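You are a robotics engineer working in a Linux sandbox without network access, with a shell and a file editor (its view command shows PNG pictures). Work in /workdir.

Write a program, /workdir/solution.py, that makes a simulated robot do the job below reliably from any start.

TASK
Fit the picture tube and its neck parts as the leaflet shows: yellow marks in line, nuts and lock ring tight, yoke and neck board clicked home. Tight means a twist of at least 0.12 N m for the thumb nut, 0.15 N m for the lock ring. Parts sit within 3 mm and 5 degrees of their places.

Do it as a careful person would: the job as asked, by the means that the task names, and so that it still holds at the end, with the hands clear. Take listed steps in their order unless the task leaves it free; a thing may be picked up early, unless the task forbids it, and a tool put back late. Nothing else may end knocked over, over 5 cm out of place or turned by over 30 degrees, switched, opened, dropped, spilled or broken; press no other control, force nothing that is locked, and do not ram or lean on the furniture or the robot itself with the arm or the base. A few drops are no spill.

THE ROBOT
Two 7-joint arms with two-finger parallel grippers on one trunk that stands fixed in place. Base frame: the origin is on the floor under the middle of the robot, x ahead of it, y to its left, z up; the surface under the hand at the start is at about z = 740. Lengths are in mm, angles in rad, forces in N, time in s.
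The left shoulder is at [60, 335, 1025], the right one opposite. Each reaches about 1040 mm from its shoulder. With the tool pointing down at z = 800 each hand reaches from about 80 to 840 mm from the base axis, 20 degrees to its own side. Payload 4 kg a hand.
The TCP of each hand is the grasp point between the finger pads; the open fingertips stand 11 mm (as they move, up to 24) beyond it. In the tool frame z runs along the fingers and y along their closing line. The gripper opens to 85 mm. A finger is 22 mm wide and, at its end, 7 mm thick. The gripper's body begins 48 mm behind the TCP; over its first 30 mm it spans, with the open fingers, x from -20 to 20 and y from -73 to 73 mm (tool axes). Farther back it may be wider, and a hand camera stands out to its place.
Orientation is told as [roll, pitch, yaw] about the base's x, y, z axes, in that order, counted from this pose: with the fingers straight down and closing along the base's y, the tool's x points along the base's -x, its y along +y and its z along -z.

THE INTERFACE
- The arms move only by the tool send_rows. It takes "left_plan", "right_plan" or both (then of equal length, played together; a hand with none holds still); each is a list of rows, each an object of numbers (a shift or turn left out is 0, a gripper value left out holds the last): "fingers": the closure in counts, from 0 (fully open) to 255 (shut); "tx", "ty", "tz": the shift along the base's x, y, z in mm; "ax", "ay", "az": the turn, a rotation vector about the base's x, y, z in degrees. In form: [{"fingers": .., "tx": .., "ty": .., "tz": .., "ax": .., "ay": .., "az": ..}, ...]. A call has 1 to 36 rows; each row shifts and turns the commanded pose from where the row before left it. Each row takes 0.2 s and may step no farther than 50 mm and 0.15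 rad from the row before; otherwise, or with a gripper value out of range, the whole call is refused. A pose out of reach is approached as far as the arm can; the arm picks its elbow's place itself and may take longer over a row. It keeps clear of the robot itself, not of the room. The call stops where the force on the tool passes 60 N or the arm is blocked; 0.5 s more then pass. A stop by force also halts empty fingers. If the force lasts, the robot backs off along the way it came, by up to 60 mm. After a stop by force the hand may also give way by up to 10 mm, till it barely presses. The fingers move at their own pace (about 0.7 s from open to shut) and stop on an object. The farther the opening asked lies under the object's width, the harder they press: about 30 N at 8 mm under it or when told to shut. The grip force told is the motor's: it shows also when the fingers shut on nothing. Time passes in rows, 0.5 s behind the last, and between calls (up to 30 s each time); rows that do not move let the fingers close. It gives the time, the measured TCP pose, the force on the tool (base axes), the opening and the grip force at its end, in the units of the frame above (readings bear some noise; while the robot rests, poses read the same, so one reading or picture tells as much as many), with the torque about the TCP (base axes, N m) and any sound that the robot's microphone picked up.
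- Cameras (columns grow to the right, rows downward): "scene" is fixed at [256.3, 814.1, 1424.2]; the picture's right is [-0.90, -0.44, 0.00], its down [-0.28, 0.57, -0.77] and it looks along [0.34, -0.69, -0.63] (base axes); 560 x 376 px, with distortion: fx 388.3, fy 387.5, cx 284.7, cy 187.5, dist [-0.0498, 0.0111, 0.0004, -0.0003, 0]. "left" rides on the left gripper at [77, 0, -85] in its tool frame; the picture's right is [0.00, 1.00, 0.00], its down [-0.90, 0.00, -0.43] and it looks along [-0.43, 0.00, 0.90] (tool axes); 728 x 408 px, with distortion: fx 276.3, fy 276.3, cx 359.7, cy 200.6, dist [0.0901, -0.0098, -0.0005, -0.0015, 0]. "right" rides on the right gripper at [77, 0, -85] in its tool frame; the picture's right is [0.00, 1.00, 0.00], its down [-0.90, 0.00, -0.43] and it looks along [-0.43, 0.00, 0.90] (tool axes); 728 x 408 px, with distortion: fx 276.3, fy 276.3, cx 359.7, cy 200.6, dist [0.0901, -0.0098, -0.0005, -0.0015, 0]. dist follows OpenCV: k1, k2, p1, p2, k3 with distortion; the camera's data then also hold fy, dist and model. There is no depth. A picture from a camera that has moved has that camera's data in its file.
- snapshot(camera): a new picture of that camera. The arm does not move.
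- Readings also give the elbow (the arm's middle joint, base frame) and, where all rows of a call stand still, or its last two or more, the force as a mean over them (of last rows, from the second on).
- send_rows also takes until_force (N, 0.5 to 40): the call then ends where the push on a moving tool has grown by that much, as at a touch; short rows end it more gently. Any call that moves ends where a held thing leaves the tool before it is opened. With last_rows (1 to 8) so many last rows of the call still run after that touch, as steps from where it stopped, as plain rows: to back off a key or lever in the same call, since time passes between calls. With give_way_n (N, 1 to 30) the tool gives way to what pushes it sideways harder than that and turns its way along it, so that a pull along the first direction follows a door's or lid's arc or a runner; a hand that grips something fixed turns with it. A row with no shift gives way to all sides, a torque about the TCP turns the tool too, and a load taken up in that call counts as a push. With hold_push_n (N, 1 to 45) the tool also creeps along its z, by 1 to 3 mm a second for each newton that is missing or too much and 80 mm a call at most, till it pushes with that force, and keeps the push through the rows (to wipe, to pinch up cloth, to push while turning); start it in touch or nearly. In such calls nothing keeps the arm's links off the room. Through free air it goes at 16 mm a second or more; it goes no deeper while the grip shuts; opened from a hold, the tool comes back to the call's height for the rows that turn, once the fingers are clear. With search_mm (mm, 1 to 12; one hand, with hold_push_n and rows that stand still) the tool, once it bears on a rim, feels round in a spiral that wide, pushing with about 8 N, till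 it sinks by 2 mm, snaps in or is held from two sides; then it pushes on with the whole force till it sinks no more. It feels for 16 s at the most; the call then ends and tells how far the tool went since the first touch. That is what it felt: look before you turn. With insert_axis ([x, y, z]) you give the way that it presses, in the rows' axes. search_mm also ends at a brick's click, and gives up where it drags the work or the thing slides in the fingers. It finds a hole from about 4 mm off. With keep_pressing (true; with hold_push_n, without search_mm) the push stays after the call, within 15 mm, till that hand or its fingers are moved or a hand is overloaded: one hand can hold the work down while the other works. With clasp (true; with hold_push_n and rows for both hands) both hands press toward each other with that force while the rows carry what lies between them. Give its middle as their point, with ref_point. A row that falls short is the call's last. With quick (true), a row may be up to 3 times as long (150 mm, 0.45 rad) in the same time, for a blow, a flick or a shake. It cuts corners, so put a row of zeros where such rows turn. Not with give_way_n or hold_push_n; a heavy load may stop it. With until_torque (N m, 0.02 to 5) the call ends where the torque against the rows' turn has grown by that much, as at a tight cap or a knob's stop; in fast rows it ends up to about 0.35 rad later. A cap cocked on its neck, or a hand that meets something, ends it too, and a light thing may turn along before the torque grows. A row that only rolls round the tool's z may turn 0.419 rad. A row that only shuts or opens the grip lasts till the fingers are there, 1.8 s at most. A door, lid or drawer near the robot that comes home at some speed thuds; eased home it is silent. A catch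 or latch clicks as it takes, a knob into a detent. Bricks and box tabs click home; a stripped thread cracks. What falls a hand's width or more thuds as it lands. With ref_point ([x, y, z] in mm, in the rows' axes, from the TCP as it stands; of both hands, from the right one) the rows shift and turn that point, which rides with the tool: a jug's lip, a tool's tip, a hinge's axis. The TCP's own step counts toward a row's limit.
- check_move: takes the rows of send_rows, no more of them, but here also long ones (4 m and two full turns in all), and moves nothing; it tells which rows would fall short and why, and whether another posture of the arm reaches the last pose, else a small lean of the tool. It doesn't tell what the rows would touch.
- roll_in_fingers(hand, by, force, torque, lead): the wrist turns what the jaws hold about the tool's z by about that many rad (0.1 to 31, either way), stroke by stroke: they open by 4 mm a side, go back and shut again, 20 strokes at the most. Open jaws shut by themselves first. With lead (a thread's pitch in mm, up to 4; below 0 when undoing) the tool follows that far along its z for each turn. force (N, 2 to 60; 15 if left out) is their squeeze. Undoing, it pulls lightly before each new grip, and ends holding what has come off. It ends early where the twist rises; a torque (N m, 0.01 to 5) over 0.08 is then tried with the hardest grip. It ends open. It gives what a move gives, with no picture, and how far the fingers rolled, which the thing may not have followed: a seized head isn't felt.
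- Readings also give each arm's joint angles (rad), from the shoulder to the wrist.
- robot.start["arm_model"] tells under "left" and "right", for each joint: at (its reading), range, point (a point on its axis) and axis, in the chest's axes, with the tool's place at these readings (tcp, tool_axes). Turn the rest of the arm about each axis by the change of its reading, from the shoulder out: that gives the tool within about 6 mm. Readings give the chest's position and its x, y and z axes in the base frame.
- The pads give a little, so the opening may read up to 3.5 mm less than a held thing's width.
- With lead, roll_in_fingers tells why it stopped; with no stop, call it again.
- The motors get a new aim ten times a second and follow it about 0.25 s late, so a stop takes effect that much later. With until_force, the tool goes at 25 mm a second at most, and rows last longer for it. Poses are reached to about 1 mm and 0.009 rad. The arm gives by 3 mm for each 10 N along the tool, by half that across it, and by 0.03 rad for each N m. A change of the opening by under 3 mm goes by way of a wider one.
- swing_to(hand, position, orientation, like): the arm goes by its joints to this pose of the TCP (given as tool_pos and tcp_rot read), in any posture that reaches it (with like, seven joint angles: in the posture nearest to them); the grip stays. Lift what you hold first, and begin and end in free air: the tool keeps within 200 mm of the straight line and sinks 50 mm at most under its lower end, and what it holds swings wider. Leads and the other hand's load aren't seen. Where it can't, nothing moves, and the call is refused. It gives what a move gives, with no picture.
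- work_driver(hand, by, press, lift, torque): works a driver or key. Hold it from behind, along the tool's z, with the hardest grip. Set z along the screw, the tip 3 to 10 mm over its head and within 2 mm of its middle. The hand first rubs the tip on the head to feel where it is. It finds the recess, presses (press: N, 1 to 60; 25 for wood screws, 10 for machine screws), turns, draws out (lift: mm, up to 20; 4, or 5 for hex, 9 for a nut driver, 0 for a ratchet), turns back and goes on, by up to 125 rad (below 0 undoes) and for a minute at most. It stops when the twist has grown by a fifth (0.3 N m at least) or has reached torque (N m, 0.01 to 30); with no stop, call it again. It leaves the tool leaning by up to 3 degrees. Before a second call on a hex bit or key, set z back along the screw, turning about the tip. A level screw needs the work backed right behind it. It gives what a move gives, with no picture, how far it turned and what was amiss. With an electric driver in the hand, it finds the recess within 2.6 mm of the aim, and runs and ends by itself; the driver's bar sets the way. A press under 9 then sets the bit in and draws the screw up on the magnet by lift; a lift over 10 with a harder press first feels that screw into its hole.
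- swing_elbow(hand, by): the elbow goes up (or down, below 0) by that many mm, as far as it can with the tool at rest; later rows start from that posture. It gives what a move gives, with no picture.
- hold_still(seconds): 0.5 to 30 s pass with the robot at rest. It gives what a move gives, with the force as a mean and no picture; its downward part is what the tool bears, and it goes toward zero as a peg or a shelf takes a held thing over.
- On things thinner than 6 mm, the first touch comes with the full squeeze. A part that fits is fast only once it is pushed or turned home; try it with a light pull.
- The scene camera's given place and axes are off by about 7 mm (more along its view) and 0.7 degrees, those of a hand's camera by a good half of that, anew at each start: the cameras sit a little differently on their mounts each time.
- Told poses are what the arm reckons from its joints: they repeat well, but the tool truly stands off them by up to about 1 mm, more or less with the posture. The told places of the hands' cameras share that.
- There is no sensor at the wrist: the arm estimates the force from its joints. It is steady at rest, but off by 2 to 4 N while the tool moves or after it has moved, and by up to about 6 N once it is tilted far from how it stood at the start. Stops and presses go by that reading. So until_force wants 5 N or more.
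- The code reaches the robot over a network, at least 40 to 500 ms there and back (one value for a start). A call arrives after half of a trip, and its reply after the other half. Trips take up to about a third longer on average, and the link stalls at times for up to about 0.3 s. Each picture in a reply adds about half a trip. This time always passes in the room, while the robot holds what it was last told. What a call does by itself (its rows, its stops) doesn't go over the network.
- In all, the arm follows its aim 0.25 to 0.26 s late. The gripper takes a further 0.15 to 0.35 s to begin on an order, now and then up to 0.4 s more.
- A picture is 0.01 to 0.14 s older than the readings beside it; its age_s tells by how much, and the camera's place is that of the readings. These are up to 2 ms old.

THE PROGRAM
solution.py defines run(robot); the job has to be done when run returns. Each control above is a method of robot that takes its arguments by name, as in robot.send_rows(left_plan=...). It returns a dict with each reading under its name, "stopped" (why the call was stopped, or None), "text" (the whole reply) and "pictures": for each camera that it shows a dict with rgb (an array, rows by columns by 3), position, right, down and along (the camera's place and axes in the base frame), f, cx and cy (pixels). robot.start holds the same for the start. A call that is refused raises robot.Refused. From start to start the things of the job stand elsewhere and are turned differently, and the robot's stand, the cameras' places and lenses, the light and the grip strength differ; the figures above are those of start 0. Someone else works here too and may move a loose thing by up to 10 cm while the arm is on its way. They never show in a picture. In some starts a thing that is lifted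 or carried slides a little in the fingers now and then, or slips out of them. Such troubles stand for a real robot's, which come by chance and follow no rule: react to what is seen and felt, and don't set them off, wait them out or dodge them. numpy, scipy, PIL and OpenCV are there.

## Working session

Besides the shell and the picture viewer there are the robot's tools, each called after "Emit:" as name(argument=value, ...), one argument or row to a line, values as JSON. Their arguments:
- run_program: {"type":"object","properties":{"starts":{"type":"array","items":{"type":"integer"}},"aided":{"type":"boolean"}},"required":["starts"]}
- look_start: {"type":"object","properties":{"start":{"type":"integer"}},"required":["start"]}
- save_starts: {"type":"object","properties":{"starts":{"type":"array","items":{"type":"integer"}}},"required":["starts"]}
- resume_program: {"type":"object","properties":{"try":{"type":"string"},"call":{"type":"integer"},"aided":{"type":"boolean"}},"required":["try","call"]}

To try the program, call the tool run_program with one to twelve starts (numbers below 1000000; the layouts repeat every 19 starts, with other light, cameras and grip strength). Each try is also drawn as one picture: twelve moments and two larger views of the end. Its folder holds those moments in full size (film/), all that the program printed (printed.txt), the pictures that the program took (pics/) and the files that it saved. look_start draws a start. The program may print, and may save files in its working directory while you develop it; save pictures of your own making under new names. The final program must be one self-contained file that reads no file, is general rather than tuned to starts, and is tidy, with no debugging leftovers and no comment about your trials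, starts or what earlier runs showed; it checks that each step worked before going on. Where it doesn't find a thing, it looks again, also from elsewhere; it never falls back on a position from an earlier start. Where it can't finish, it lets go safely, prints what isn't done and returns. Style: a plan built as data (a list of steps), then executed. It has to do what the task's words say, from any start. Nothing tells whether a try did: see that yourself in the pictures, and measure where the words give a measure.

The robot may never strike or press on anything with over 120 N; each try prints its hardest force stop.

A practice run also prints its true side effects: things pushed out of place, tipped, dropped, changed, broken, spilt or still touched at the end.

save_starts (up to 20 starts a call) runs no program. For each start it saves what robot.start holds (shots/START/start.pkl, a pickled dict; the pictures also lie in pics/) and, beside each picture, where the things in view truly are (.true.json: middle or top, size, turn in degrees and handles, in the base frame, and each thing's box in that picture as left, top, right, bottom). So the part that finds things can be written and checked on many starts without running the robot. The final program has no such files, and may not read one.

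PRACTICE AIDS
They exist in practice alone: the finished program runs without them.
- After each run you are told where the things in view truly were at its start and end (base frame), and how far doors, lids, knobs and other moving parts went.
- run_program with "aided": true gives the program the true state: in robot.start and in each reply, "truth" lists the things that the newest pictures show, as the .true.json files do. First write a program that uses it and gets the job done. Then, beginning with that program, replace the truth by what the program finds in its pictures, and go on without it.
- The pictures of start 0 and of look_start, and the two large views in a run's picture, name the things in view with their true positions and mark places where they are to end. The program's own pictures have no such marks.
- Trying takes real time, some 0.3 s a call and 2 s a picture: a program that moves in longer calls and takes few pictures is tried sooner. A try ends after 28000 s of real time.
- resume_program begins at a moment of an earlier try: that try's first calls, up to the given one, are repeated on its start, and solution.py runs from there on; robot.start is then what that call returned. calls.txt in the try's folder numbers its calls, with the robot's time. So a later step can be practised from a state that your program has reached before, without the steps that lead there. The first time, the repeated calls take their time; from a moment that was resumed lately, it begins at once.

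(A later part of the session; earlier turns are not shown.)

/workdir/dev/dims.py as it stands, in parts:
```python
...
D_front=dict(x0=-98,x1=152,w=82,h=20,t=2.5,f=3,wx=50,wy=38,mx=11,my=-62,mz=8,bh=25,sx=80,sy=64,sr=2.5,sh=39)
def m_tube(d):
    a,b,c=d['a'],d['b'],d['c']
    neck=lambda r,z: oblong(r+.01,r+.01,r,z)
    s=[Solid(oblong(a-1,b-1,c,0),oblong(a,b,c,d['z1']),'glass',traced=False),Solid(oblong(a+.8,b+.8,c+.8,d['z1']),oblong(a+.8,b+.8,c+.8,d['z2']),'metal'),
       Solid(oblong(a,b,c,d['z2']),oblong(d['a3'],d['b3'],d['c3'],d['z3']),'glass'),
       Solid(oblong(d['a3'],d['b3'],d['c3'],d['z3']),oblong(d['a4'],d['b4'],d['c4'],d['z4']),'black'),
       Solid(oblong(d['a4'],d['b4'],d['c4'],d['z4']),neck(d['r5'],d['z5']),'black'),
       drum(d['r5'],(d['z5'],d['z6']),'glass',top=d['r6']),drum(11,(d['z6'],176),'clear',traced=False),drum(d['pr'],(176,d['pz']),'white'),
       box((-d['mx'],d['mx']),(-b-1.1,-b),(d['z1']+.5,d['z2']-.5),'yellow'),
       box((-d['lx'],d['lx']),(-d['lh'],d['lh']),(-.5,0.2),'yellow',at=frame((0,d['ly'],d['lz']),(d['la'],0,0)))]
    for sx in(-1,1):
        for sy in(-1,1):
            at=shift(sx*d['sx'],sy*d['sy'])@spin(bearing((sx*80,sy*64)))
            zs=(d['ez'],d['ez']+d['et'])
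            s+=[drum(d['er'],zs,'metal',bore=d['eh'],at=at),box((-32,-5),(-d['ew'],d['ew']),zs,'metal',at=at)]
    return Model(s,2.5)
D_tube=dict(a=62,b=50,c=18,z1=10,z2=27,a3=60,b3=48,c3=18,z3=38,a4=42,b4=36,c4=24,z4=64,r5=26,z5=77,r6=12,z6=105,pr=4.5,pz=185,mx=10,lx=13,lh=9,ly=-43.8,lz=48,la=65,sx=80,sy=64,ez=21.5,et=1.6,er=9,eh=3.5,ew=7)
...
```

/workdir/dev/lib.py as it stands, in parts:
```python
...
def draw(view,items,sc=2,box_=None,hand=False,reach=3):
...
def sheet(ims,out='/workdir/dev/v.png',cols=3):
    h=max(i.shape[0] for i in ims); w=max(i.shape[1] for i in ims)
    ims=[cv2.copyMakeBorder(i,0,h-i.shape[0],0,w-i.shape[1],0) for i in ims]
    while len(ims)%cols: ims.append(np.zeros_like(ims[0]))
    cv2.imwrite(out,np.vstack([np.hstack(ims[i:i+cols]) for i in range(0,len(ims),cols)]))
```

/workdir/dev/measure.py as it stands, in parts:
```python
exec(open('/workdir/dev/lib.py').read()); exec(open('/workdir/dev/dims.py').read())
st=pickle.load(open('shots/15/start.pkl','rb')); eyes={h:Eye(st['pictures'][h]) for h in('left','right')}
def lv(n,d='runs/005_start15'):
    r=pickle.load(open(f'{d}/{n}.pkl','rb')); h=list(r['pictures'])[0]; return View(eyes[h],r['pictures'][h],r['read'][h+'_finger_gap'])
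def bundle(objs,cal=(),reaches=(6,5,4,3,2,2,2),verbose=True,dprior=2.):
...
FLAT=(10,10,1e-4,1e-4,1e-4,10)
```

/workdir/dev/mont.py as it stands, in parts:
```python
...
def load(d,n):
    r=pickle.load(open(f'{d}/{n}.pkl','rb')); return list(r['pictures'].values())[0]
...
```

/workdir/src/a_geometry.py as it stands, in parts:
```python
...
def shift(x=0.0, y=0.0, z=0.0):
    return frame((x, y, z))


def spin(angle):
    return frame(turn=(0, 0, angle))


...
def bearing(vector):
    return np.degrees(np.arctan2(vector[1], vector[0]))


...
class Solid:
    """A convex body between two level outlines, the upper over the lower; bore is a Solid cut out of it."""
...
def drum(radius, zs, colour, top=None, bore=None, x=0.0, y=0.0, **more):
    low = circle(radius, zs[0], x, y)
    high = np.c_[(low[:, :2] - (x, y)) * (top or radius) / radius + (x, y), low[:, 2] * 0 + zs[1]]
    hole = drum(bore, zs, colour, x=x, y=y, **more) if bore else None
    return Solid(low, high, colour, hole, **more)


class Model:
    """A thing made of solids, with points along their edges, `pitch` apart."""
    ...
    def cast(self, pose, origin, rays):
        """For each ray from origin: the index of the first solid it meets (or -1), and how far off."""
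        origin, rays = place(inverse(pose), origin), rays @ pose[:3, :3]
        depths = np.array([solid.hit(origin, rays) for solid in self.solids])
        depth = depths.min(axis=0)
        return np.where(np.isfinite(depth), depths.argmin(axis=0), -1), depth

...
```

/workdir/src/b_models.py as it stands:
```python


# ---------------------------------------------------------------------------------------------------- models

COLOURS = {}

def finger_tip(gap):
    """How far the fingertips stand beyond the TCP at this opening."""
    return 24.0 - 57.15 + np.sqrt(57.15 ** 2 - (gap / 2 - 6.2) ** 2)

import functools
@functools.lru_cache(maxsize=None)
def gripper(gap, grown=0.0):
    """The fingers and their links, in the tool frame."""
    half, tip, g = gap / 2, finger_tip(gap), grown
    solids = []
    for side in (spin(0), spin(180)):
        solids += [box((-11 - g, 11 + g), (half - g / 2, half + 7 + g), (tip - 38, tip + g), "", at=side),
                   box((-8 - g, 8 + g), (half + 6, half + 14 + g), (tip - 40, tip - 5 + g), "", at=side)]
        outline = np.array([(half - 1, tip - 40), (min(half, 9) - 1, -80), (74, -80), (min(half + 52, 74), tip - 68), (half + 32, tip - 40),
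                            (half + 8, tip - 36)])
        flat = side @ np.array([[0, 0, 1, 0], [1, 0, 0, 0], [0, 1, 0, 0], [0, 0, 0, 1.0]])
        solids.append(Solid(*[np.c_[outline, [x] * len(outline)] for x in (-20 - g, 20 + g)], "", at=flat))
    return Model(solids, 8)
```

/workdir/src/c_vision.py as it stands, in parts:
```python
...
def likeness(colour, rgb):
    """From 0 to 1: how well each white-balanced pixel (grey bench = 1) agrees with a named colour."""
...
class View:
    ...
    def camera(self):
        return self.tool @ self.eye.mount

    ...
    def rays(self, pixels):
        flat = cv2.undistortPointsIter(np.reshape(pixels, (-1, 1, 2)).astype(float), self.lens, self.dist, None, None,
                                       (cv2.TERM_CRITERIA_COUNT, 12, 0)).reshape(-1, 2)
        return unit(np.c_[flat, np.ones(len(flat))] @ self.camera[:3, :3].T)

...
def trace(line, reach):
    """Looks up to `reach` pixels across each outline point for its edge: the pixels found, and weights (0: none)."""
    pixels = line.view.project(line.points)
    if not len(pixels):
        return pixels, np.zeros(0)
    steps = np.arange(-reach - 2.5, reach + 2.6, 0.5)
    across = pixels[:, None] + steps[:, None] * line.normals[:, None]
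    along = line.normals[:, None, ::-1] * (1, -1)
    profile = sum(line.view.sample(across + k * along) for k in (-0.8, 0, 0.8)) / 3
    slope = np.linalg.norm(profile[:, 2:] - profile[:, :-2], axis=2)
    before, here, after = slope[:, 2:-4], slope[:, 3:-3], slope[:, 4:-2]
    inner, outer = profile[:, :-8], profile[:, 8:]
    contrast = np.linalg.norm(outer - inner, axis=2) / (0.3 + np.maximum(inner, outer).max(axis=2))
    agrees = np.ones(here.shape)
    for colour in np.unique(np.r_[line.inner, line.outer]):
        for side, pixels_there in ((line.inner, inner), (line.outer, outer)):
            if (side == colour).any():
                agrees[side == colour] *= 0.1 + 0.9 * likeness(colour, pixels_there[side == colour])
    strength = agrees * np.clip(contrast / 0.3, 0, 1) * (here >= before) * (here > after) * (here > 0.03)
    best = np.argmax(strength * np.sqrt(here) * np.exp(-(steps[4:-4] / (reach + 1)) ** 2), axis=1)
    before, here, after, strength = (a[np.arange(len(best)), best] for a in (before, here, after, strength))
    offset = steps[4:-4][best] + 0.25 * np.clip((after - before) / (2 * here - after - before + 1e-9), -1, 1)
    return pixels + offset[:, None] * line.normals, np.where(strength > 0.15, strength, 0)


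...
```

View /workdir/dev/v.png

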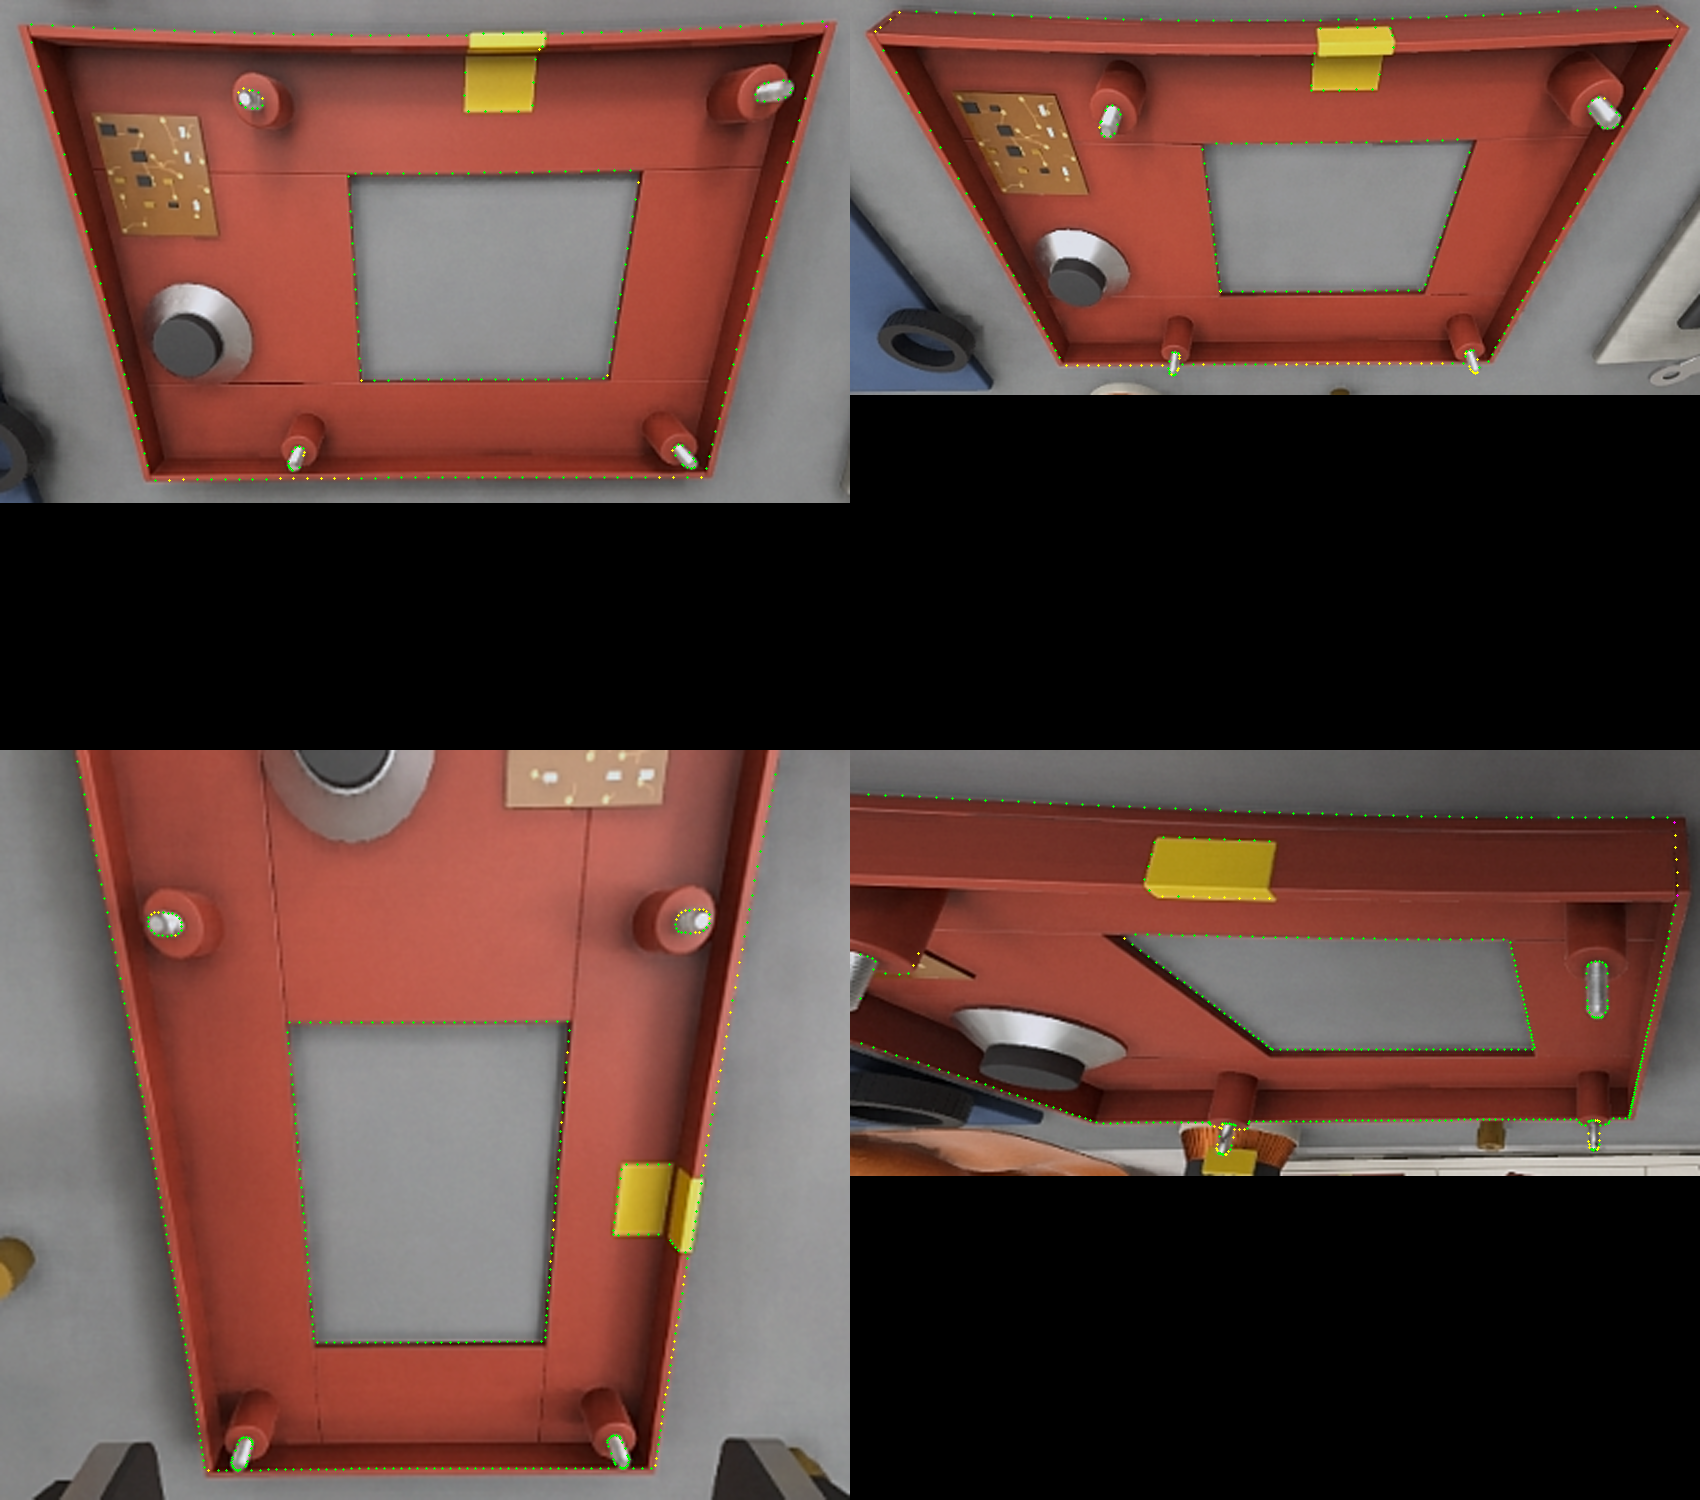

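```bash
cd /workdir; python3 - <<'E'
s=open('src/b_models.py').read()
s=s.replace("COLOURS = {}",'''# Hue and its range, then the bounds of saturation and of brightness (the grey bench has 1).
COLOURS = {
    "red": (5, 12, (0.3, 2), (0.15, 9)),
    "copper": (18, 14, (0.45, 2), (0.15, 9)),
    "brown": (27, 14, (0.3, 2), (0.2, 9)),
    "brass": (42, 13, (0.35, 2), (0.15, 9)),
    "yellow": (53, 11, (0.45, 2), (0.6, 9)),
    "green": (130, 25, (0.35, 2), (0.3, 9)),
    "blue": (215, 25, (0.25, 2), (0.1, 9)),
    "purple": (282, 25, (0.3, 2), (0.3, 9)),
    "white": (0, 360, (-1, 0.27), (0.8, 9)),
    "metal": (0, 360, (-1, 0.25), (0.5, 9)),
    "glass": (0, 360, (-1, 0.3), (0.35, 1.5)),
    "black": (0, 360, (-1, 0.35), (-1, 0.68)),
    "hole": (0, 360, (-1, 2), (-1, 0.55)),
}
BENCH_LIKE = ("white", "metal", "glass")''')
open('src/b_models.py','w').write(s)
s=open('src/c_vision.py').read()
s=s.replace("""    strength = agrees""","""        bare = (line.inner == colour) & (line.outer == "")
        if bare.any() and colour in COLOURS and colour not in BENCH_LIKE:
            agrees[bare] *= 1 - 0.8 * likeness(colour, outer[bare])
    strength = agrees""")
open('src/c_vision.py','w').write(s)
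E
cat > dev/m1.py <<'E'
exec(open('/workdir/dev/measure.py').read())
V=[lv('front%d'%i) for i in range(9)]+[lv('tube8'),lv('nut0')]
D_front.update(x0=-99,x1=151,wx=55,wy=42,f=4,mx=12,bh=26.5)
F=dict(mk=m_front,d=D_front,free=[],pose=shift(650,86,740)@spin(-90),views=V,sig=FLAT)
bundle([F],['left'],(12,8,6,5))
F['free']=['x0','x1','w','h','wx','wy','f','mx','my','mz','bh','sx','sy','sr','sh']
bundle([F],['left'])
TV=[lv('tube%d'%i) for i in range(12)]
T=dict(mk=m_tube,d=D_tube,free=[],pose=shift(651,340,754)@spin(-84),views=TV,sig=FLAT)
T['free']=[k for k in D_tube if k not in('sx','sy','et')]
bundle([T],[],(8,8,6,6,5,5,4,4,3,3,2,2))
bundle([T,F],['left'],(3,2,2))
sheet([draw(v,[(m_tube(D_tube),T['pose'])],580) for v in [TV[i] for i in(0,1,4,5,8,11)]],cols=3)
pickle.dump((D_front,D_tube,eyes['left'].mount),open('dev/cal1.pkl','wb'))
E
time python3 dev/m1.py
```

```text
[(522.0, 0.99, 0.64), (538.0, 1.0, 0.82), (437.0, 1.0, 0.59), (526.0, 0.99, 0.88), (439.0, 1.0, 0.66), (457.0, 0.99, 0.75), (460.0, 0.99, 0.78), (521.0, 0.99, 0.71), (527.0, 1.0, 0.79), (540.0, 0.91, 0.71), (408.0, 0.97, 0.7)]
m_front [650.73  85.85 740.  ] -90.05 0.0 {'x0': -99.0, 'x1': 151.0, 'w': 82.0, 'h': 20.0, 't': 2.5, 'f': 4.0, 'wx': 55.0, 'wy': 42.0, 'mx': 12.0, 'my': -62.0, 'mz': 8.0, 'bh': 26.5, 'sx': 80.0, 'sy': 64.0, 'sr': 2.5, 'sh': 39.0}
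left [ 1.39 -1.67  2.04] [-0.48 -0.03  0.29]
[(524.0, 0.99, 0.32), (544.0, 0.99, 0.37), (443.0, 0.99, 0.34), (528.0, 0.97, 0.39), (438.0, 0.98, 0.37), (463.0, 0.99, 0.31), (461.0, 0.99, 0.39), (520.0, 0.98, 0.35), (529.0, 0.97, 0.43), (550.0, 0.9, 0.43), (410.0, 0.96, 0.36)]
m_front [650.72  85.39 740.  ] -90.07 0.0 {'x0': -99.95, 'x1': 149.67, 'w': 81.85, 'h': 19.61, 't': 2.5, 'f': 3.85, 'wx': 55.24, 'wy': 42.39, 'mx': 12.01, 'my': -61.86, 'mz': 7.79, 'bh': 26.5, 'sx': 79.98, 'sy': 64.06, 'sr': 2.45, 'sh': 39.14}
left [ 1.28 -1.94  2.39] [-0.45  0.02  0.33]
[(421.0, 0.94, 0.39), (263.0, 0.93, 0.3), (22.0, 0.5, 0.42), (168.0, 0.87, 0.32), (304.0, 0.93, 0.38), (250.0, 0.93, 0.39), (266.0, 0.94, 0.4), (246.0, 0.96, 0.35), (303.0, 0.9, 0.36), (411.0, 0.95, 0.37), (286.0, 0.9, 0.32), (403.0, 0.95, 0.31)]
m_tube [651.61 340.68 754.  ] -84.43 0.0 {'a': 64.49, 'b': 51.68, 'c': 18.21, 'z1': 11.91, 'z2': 27.5, 'a3': 61.94, 'b3': 49.42, 'c3': 19.75, 'z3': 37.77, 'a4': 49.49, 'b4': 41.45, 'c4': 25.82, 'z4': 56.6, 'r5': 26.04, 'z5': 77.67, 'r6': 11.72, 'z6': 103.15, 'pr': 4.52, 'pz': 184.25, 'mx': 12.01, 'lx': 12.98, 'lh': 8.03, 'ly': -46.19, 'lz': 46.99, 'la': 69.59, 'sx': 80.0, 'sy': 64.0, 'ez': 21.15, 'et': 1.6, 'er': 8.82, 'eh': 3.74, 'ew': 6.27}
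[(422.0, 0.95, 0.39), (264.0, 0.93, 0.31), (22.0, 0.5, 0.44), (169.0, 0.89, 0.3), (304.0, 0.91, 0.35), (248.0, 0.92, 0.36), (265.0, 0.93, 0.35), (246.0, 0.95, 0.31), (302.0, 0.92, 0.37), (411.0, 0.95, 0.34), (286.0, 0.93, 0.33), (405.0, 0.93, 0.29), (524.0, 0.99, 0.34), (539.0, 0.98, 0.37), (443.0, 0.99, 0.35), (528.0, 0.97, 0.38), (438.0, 0.98, 0.38), (460.0, 0.99, 0.31), (462.0, 0.98, 0.39), (521.0, 0.98, 0.35), (533.0, 0.98, 0.42), (549.0, 0.91, 0.43), (411.0, 0.96, 0.35)]
m_tube [651.6  340.68 754.  ] -84.42 0.0 {'a': 64.52, 'b': 51.68, 'c': 18.22, 'z1': 11.93, 'z2': 27.53, 'a3': 61.95, 'b3': 49.42, 'c3': 19.76, 'z3': 37.81, 'a4': 50.0, 'b4': 41.86, 'c4': 25.96, 'z4': 56.0, 'r5': 26.04, 'z5': 77.72, 'r6': 11.78, 'z6': 103.1, 'pr': 4.52, 'pz': 184.32, 'mx': 12.01, 'lx': 12.99, 'lh': 8.04, 'ly': -46.17, 'lz': 47.01, 'la': 69.71, 'sx': 80.0, 'sy': 64.0, 'ez': 21.18, 'et': 1.6, 'er': 8.8, 'eh': 3.74, 'ew': 6.1}
m_front [650.72  85.39 740.  ] -90.07 0.0 {'x0': -99.96, 'x1': 149.68, 'w': 81.84, 'h': 19.69, 't': 2.5, 'f': 3.93, 'wx': 55.27, 'wy': 42.42, 'mx': 12.03, 'my': -61.87, 'mz': 7.82, 'bh': 26.56, 'sx': 79.98, 'sy': 64.07, 'sr': 2.45, 'sh': 39.21}
left [ 1.25 -1.98  2.31] [-0.44  0.03  0.33]
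real	0m36.784s
user	0m38.175s
sys	0m0.124s
```

View /workdir/dev/v.png

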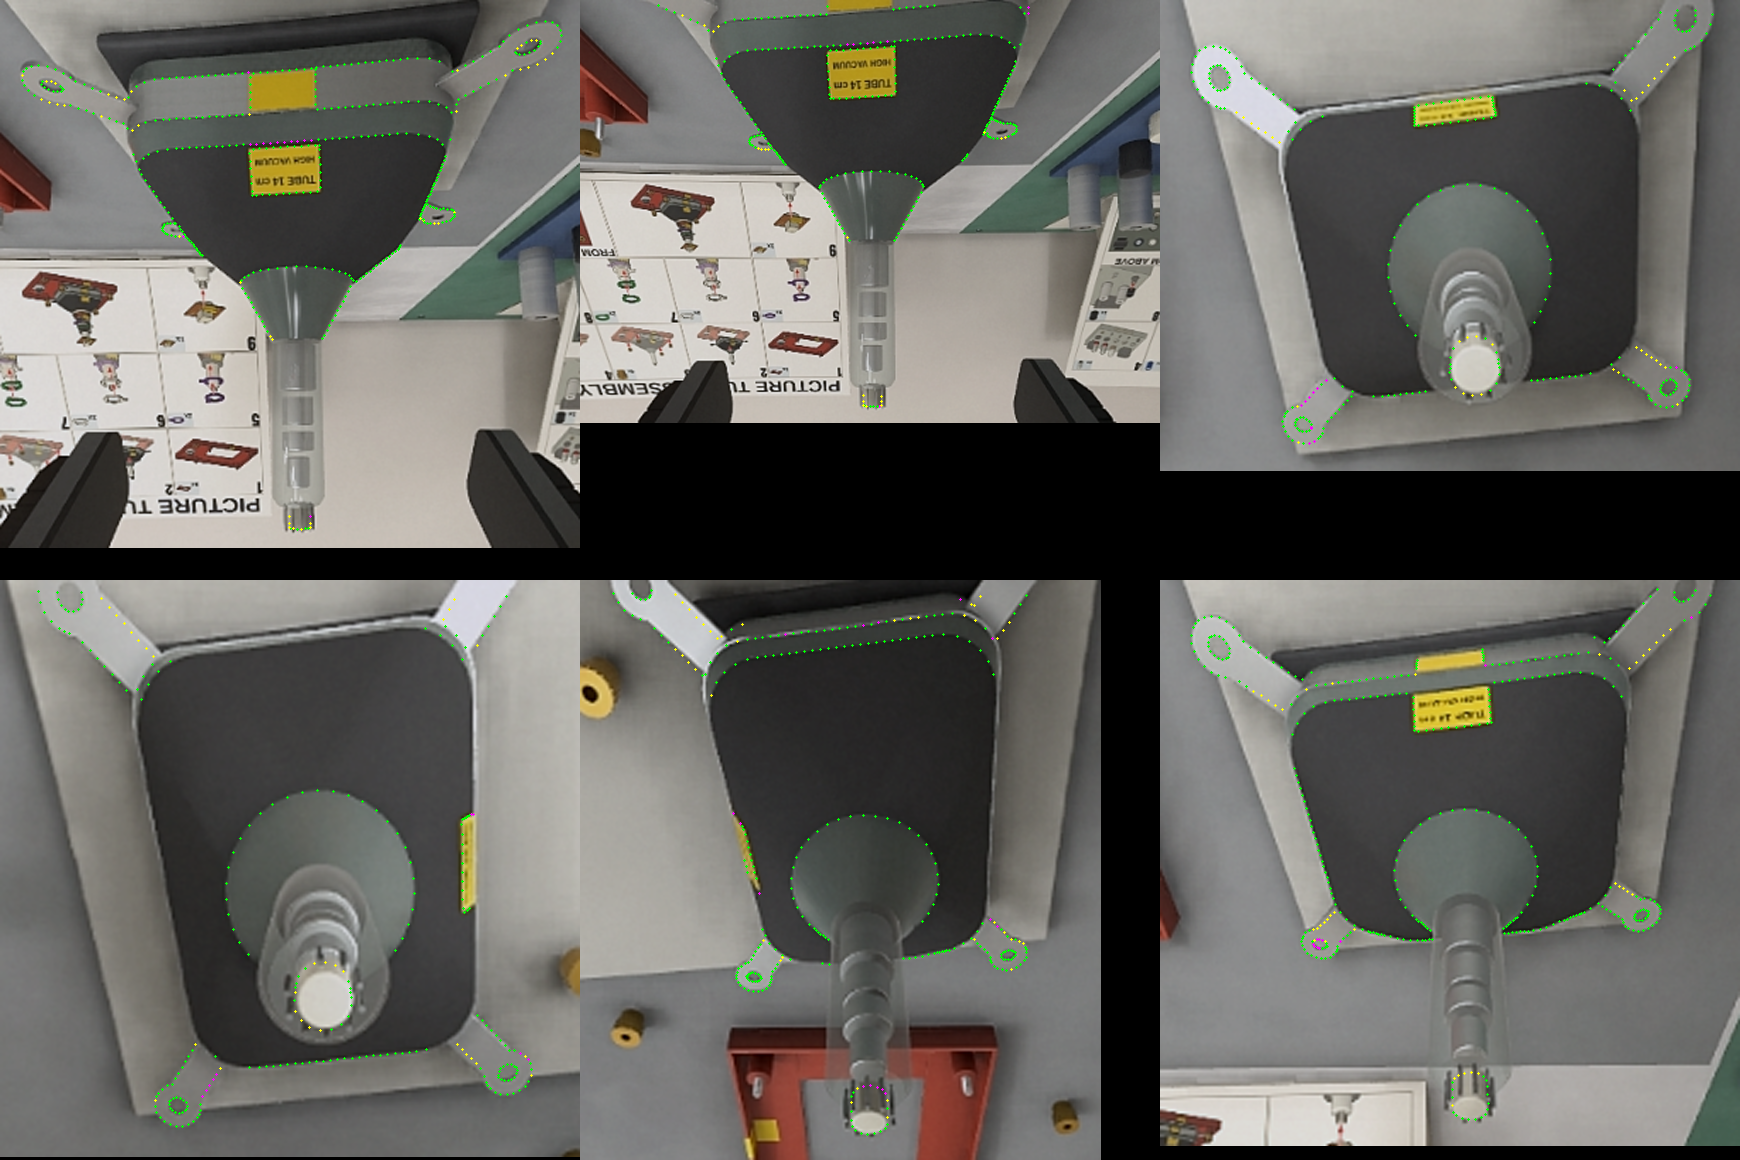

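```bash
cd /workdir; python3 - <<'E'
s=open('dev/dims.py').read()
s=s.replace("drum(d['pr'],(176,d['pz']),'white')","drum(6,(176,d['pz']-.3),'clear',traced=False),drum(d['pr'],(d['pz']-.3,d['pz']),'white')")
s=s.replace("spin(bearing((sx*80,sy*64)))","spin(bearing((sx*80,sy*d['ea'])))")
s+='''
def m_fing(d,gap):
    half=gap/2+d['g']; tip=d['tip']-57.15+np.sqrt(57.15**2-(gap/2-d['g0'])**2); s=[]
    for side in(spin(0),spin(180)):
        for y0,y1,c in((0,d['p'],'black'),(d['p'],d['t'],'metal')):
            o=np.array([(-d['w'],tip-d['l']),(d['w'],tip-d['l']),(d['w'],tip-d['cz']),(d['w']-d['cx'],tip),(-d['w']+d['cx'],tip),(-d['w'],tip-d['cz'])])
            flat=side@np.array([[1,0,0,0],[0,0,-1,0],[0,1,0,0],[0,0,0,1.]])
            s.append(Solid(np.c_[o,[-half-y1]*6],np.c_[o,[-half-y0]*6],c,at=flat))
        s.append(box((-d['bw'],d['bw']),(half+d['t'],half+14),(tip-45,tip-d['bt']),'black',at=side,traced=False))
        s.append(box((-19.5,19.5),(half+3,half+25),(tip-70,tip-36),'black',at=side,traced=False))
    return Model(s,1)
D_fing=dict(g=0,tip=24,g0=6.2,p=1.3,t=6.8,w=11,l=37.5,cz=3,cx=2,bw=7.5,bt=4)
'''
open('dev/dims.py','w').write(s)
E
cat > dev/m2.py <<'E'
exec(open('/workdir/dev/measure.py').read())
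a,b,eyes['left'].mount=pickle.load(open('dev/cal1.pkl','rb')); D_front.update(a); D_tube.update(b); D_tube.update(ea=72,ew=6.8,pz=185,pr=4.2)
TV=[lv('tube%d'%i) for i in range(12)]
T=dict(mk=m_tube,d=D_tube,free=['ea','ew','er','eh','ez','pz','pr'],pose=shift(651.6,340.7,754)@spin(-84.4),views=TV,sig=FLAT)
bundle([T],[],(3,3,2,2,2))
BV=[lv('board%d'%i) for i in range(6)]; RV=[lv('ring%d'%i) for i in range(7)]
F=dict(mk=m_front,d=D_front,free=[],pose=shift(650.7,85.4,740)@spin(-90.07),views=BV+RV,sig=FLAT)
B=dict(mk=m_board,d=D_board,free=[],pose=shift(519,-63,740)@spin(165),views=BV,sig=FLAT)
G=dict(mk=m_ring,d=D_ring,free=[],pose=shift(598,-168,756)@spin(104),views=RV[:3]+BV[3:4]+BV[5:6],sig=FLAT)
bundle([F,B,G],['right'],(14,12,10,8,6,5,4))
K=dict(mk=m_lock,d=D_lock,free=[],pose=shift(717,-130,748),views=RV[3:5]+RV[:2]+[lv('front1'),lv('front3')],sig=FLAT)
Y=dict(mk=m_yoke,d=D_yoke,free=[],pose=shift(805,-44,740)@spin(-115),views=RV[3:7]+[lv('front1'),lv('front4'),lv('front7')],sig=FLAT)
N=dict(mk=m_nut,d=D_nut,free=[],pose=shift(510,194,740),views=[lv('nut%d'%i) for i in range(3)]+[lv('fing_left0','runs/006_start15')],sig=FLAT)
bundle([K,Y,N],[],(8,6,5),False)
for o in(B,G,K,Y,N): o['free']=list(o['d'])
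bundle([F,B,G,K,Y,N],['right'],(6,6,5,5,4,3,3,2,2))
ims=[draw(v,[(o['mk'](o['d']),o['pose'])],340) for o,ix in((B,(0,1,2,3,4)),(G,(0,2)),(K,(0,1)),(Y,(2,3,4)),(N,(0,1,2))) for v in [o['views'][i] for i in ix]]
sheet(ims,cols=5)
pickle.dump((D_tube,D_board,D_ring,D_lock,D_yoke,D_nut,eyes['left'].mount,eyes['right'].mount),open('dev/cal2.pkl','wb'))
E
time python3 dev/m2.py | grep -v '^\[('
```

```text
m_tube [651.58 340.68 754.  ] -84.44 0.0 {'a': 64.52, 'b': 51.68, 'c': 18.22, 'z1': 11.93, 'z2': 27.53, 'a3': 61.95, 'b3': 49.42, 'c3': 19.76, 'z3': 37.81, 'a4': 50.0, 'b4': 41.86, 'c4': 25.96, 'z4': 56.0, 'r5': 26.04, 'z5': 77.72, 'r6': 11.78, 'z6': 103.1, 'pr': 4.37, 'pz': 184.35, 'mx': 12.01, 'lx': 12.99, 'lh': 8.04, 'ly': -46.17, 'lz': 47.01, 'la': 69.71, 'sx': 80.0, 'sy': 64.0, 'ez': 21.1, 'et': 1.6, 'er': 8.81, 'eh': 3.75, 'ew': 6.79, 'ea': 72.21}
m_front [650.27  84.51 740.  ] -90.01 0.0 {'x0': -99.96, 'x1': 149.68, 'w': 81.84, 'h': 19.69, 't': 2.5, 'f': 3.93, 'wx': 55.27, 'wy': 42.42, 'mx': 12.03, 'my': -61.87, 'mz': 7.82, 'bh': 26.56, 'sx': 79.98, 'sy': 64.07, 'sr': 2.45, 'sh': 39.21}
m_board [519.55 -63.26 740.  ] 164.69 0.0 {'sr': 13.0, 'z': 12.0, 'w': 25.0, 'bx': 8.0, 'by0': -11.0, 'by1': 11.0, 'h': 28.0, 'yx': 11.0, 'yy0': -24.0, 'yy1': -17.0, 'yh': 21.0}
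m_ring [ 598.02 -169.16  756.  ] 103.93 0.0 {'r': 21.0, 'h': 4.0, 'b': 14.0, 'tx': 30.0, 'tw': 4.0}
right [-0.39  3.14  1.66] [ 0.19 -0.16 -0.28]
m_front [650.28  84.52 740.  ] -90.01 0.0 {'x0': -99.96, 'x1': 149.68, 'w': 81.84, 'h': 19.69, 't': 2.5, 'f': 3.93, 'wx': 55.27, 'wy': 42.42, 'mx': 12.03, 'my': -61.87, 'mz': 7.82, 'bh': 26.56, 'sx': 79.98, 'sy': 64.07, 'sr': 2.45, 'sh': 39.21}
m_board [519.6  -63.03 740.  ] 164.74 0.0 {'sr': 13.0, 'z': 11.62, 'w': 24.96, 'bx': 8.84, 'by0': -9.89, 'by1': 11.89, 'h': 27.67, 'yx': 10.94, 'yy0': -23.98, 'yy1': -16.33, 'yh': 20.93}
m_ring [ 598.   -169.16  756.  ] 104.16 0.0 {'r': 21.04, 'h': 3.96, 'b': 14.6, 'tx': 29.9, 'tw': 3.74}
m_lock [ 717.85 -130.2   748.  ] -0.46 0.0 {'r': 20.28, 'h': 11.54, 'b': 14.57}
m_yoke [805.19 -44.52 740.  ] -116.06 0.0 {'r0': 29.06, 'z0': 8.53, 'r1': 28.38, 'z1': 24.89, 'r2': 22.71, 'r3': 22.66, 'z2': 36.14, 'r4': 14.01, 'z3': 73.56, 'bx': 10.83, 'by': -28.91, 'bz0': 20.31, 'bz1': 33.81}
m_nut [510.78 194.53 740.  ] 0.48 0.0 {'r0': 6.74, 'z': 7.72, 'r': 8.18, 'h': 17.94, 'b': 2.83}
right [-0.35  3.08  1.68] [ 0.22 -0.14 -0.24]
real	0m14.675s
user	0m18.879s
sys	0m0.142s
```

View /workdir/dev/v.png

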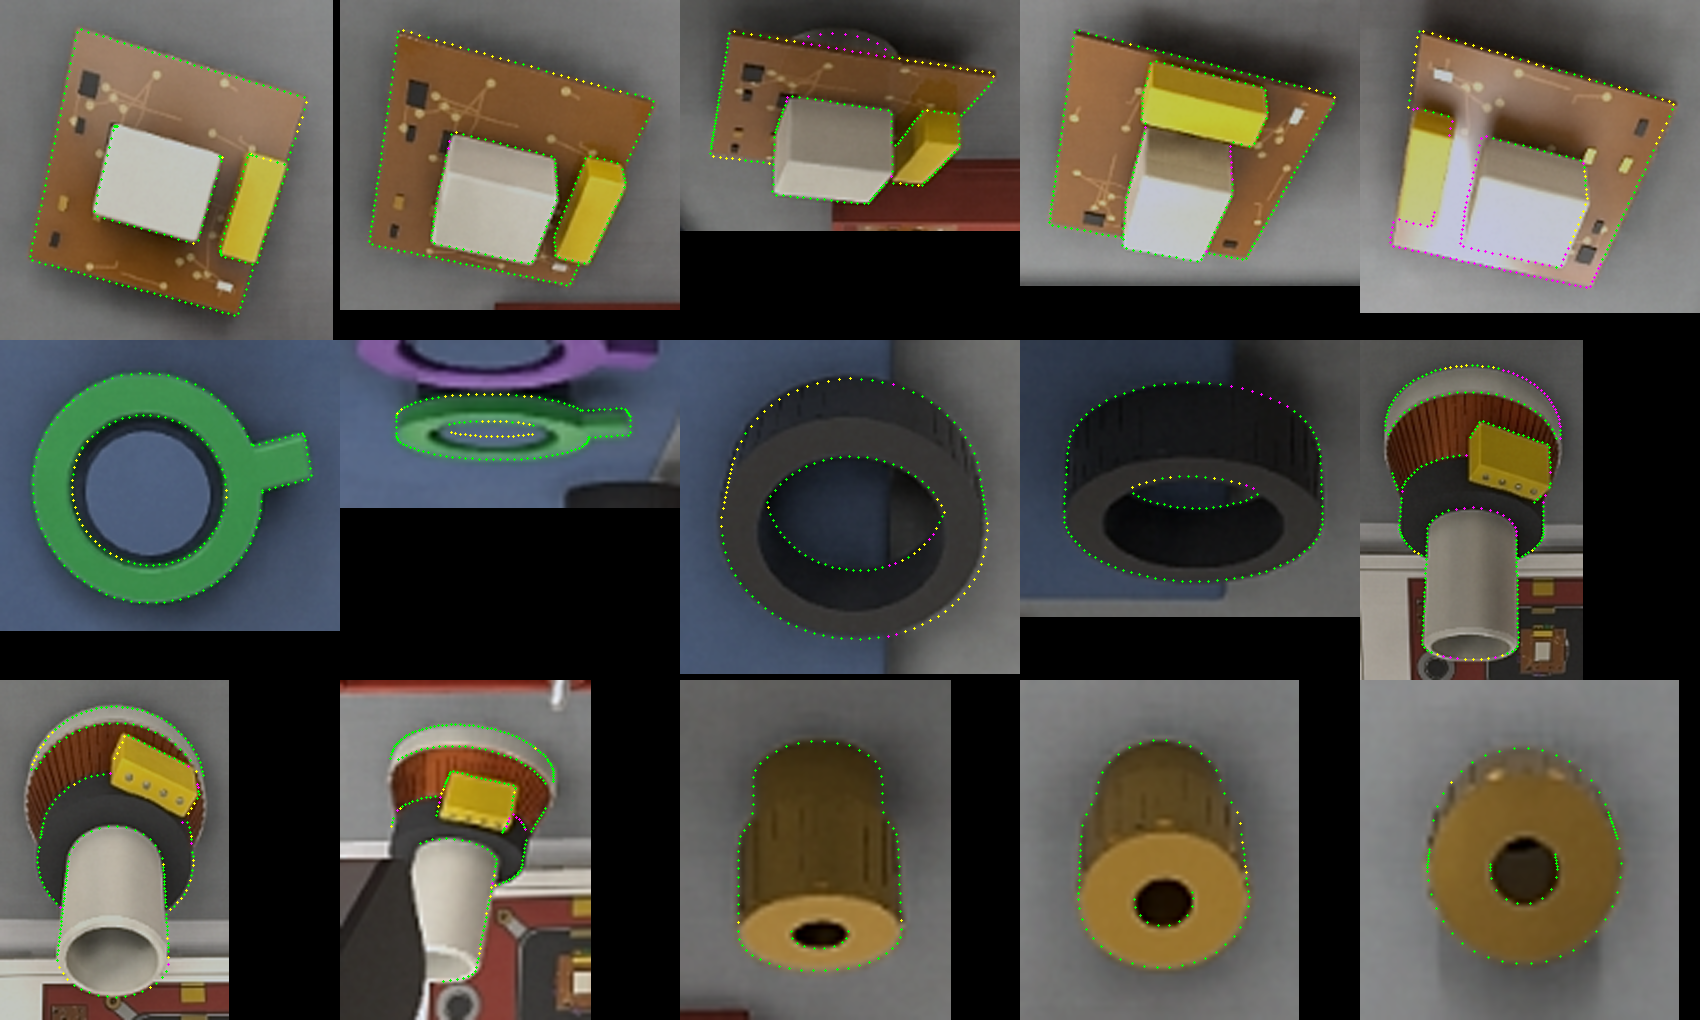

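```bash
cd /workdir; cat > dev/m3.py <<'E'
exec(open('/workdir/dev/measure.py').read())
*_,eyes['left'].mount,eyes['right'].mount=pickle.load(open('dev/cal2.pkl','rb'))
ims=[]
for h in('left','right'):
    D=dict(D_fing); O=[]
    for f in(0,40,80,120,160,200,230):
        v=lv(f'fing_{h}{f}','runs/006_start15'); d=dict(D_fing)
        o=dict(mk=(lambda g:lambda d:m_fing(d,g))(v.gap),d=d,free=[],pose=np.eye(4),views=[v],sig=(10,10,1e-3,1e-3,1e-3,1e-3),tool=True)
        o['sig']=(1e-3,10,1e-3,1e-3,1e-3,1e-3); o['free']=['g','tip','p','t','w','l']
        bundle([o],[],(5,4,3,3,2,2),False,.3); print(h,v.gap,o['pose'][:3,3],{k:round(float(x),2) for k,x in d.items() if k in o['free']})
        if f in(0,120,200): ims.append(draw(v,[(o['mk'](d),v.tool@o['pose'])],3,[190,215,540,400],hand=True))
        if f in(0,200) and h=='left':
            im=v.image.copy(); yy,xx=np.mgrid[0:408:1,0:728:1]; r=v.rays(np.c_[xx.ravel(),yy.ravel()]); m=gripper(round(v.gap),1.0).cast(v.tool,v.camera[:3,3],r)[0].reshape(408,728)>=0
            im[m,0]+=.5; ims.append(cv2.resize(np.clip(im*140,0,255).astype(np.uint8)[200:,:,::-1],None,fx=1.4,fy=1.4))
sheet([cv2.resize(i,None,fx=.8,fy=.8) for i in ims],cols=2)
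E
python3 dev/m3.py
```

```text
left 85.3 [ 0.    0.17 -0.  ] {'g': 0.16, 'tip': 23.82, 'p': 1.76, 't': 6.84, 'w': 10.87, 'l': 37.29}
left 72.5 [ 0.    0.17 -0.  ] {'g': 0.03, 'tip': 23.87, 'p': 1.74, 't': 6.82, 'w': 10.85, 'l': 37.16}
left 58.3 [ 0.    0.16 -0.  ] {'g': 0.12, 'tip': 23.96, 'p': 1.64, 't': 6.7, 'w': 10.95, 'l': 37.3}
left 45.2 [ 0.    0.16 -0.  ] {'g': 0.14, 'tip': 23.97, 'p': 1.63, 't': 6.68, 'w': 10.94, 'l': 37.28}
left 32.5 [ 0.    0.16 -0.  ] {'g': -0.03, 'tip': 23.71, 'p': 1.54, 't': 6.6, 'w': 11.15, 'l': 37.74}
left 18.3 [0.   0.16 0.  ] {'g': 0.03, 'tip': 24.1, 'p': 1.6, 't': 6.66, 'w': 10.99, 'l': 37.25}
left 8.4 [-0.    0.15 -0.  ] {'g': 0.14, 'tip': 23.65, 'p': 1.53, 't': 6.54, 'w': 11.27, 'l': 36.96}
right 85.3 [0.   0.28 0.  ] {'g': 0.15, 'tip': 24.67, 'p': 1.72, 't': 6.81, 'w': 10.9, 'l': 37.3}
right 71.9 [0.   0.25 0.  ] {'g': 0.35, 'tip': 24.7, 'p': 1.67, 't': 6.75, 'w': 10.93, 'l': 37.35}
right 58.0 [0.   0.24 0.  ] {'g': 0.25, 'tip': 24.77, 'p': 1.64, 't': 6.73, 'w': 10.95, 'l': 37.32}
right 45.2 [0.   0.23 0.  ] {'g': 0.11, 'tip': 24.88, 'p': 1.64, 't': 6.74, 'w': 10.91, 'l': 37.39}
right 31.9 [0.   0.22 0.  ] {'g': 0.24, 'tip': 24.76, 'p': 1.6, 't': 6.68, 'w': 10.98, 'l': 37.2}
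right 18.0 [0.   0.22 0.  ] {'g': 0.17, 'tip': 24.54, 'p': 1.54, 't': 6.62, 'w': 11.08, 'l': 36.78}
right 8.4 [0.   0.24 0.  ] {'g': 0.04, 'tip': 24.41, 'p': 1.5, 't': 6.57, 'w': 11.25, 'l': 36.53}
```

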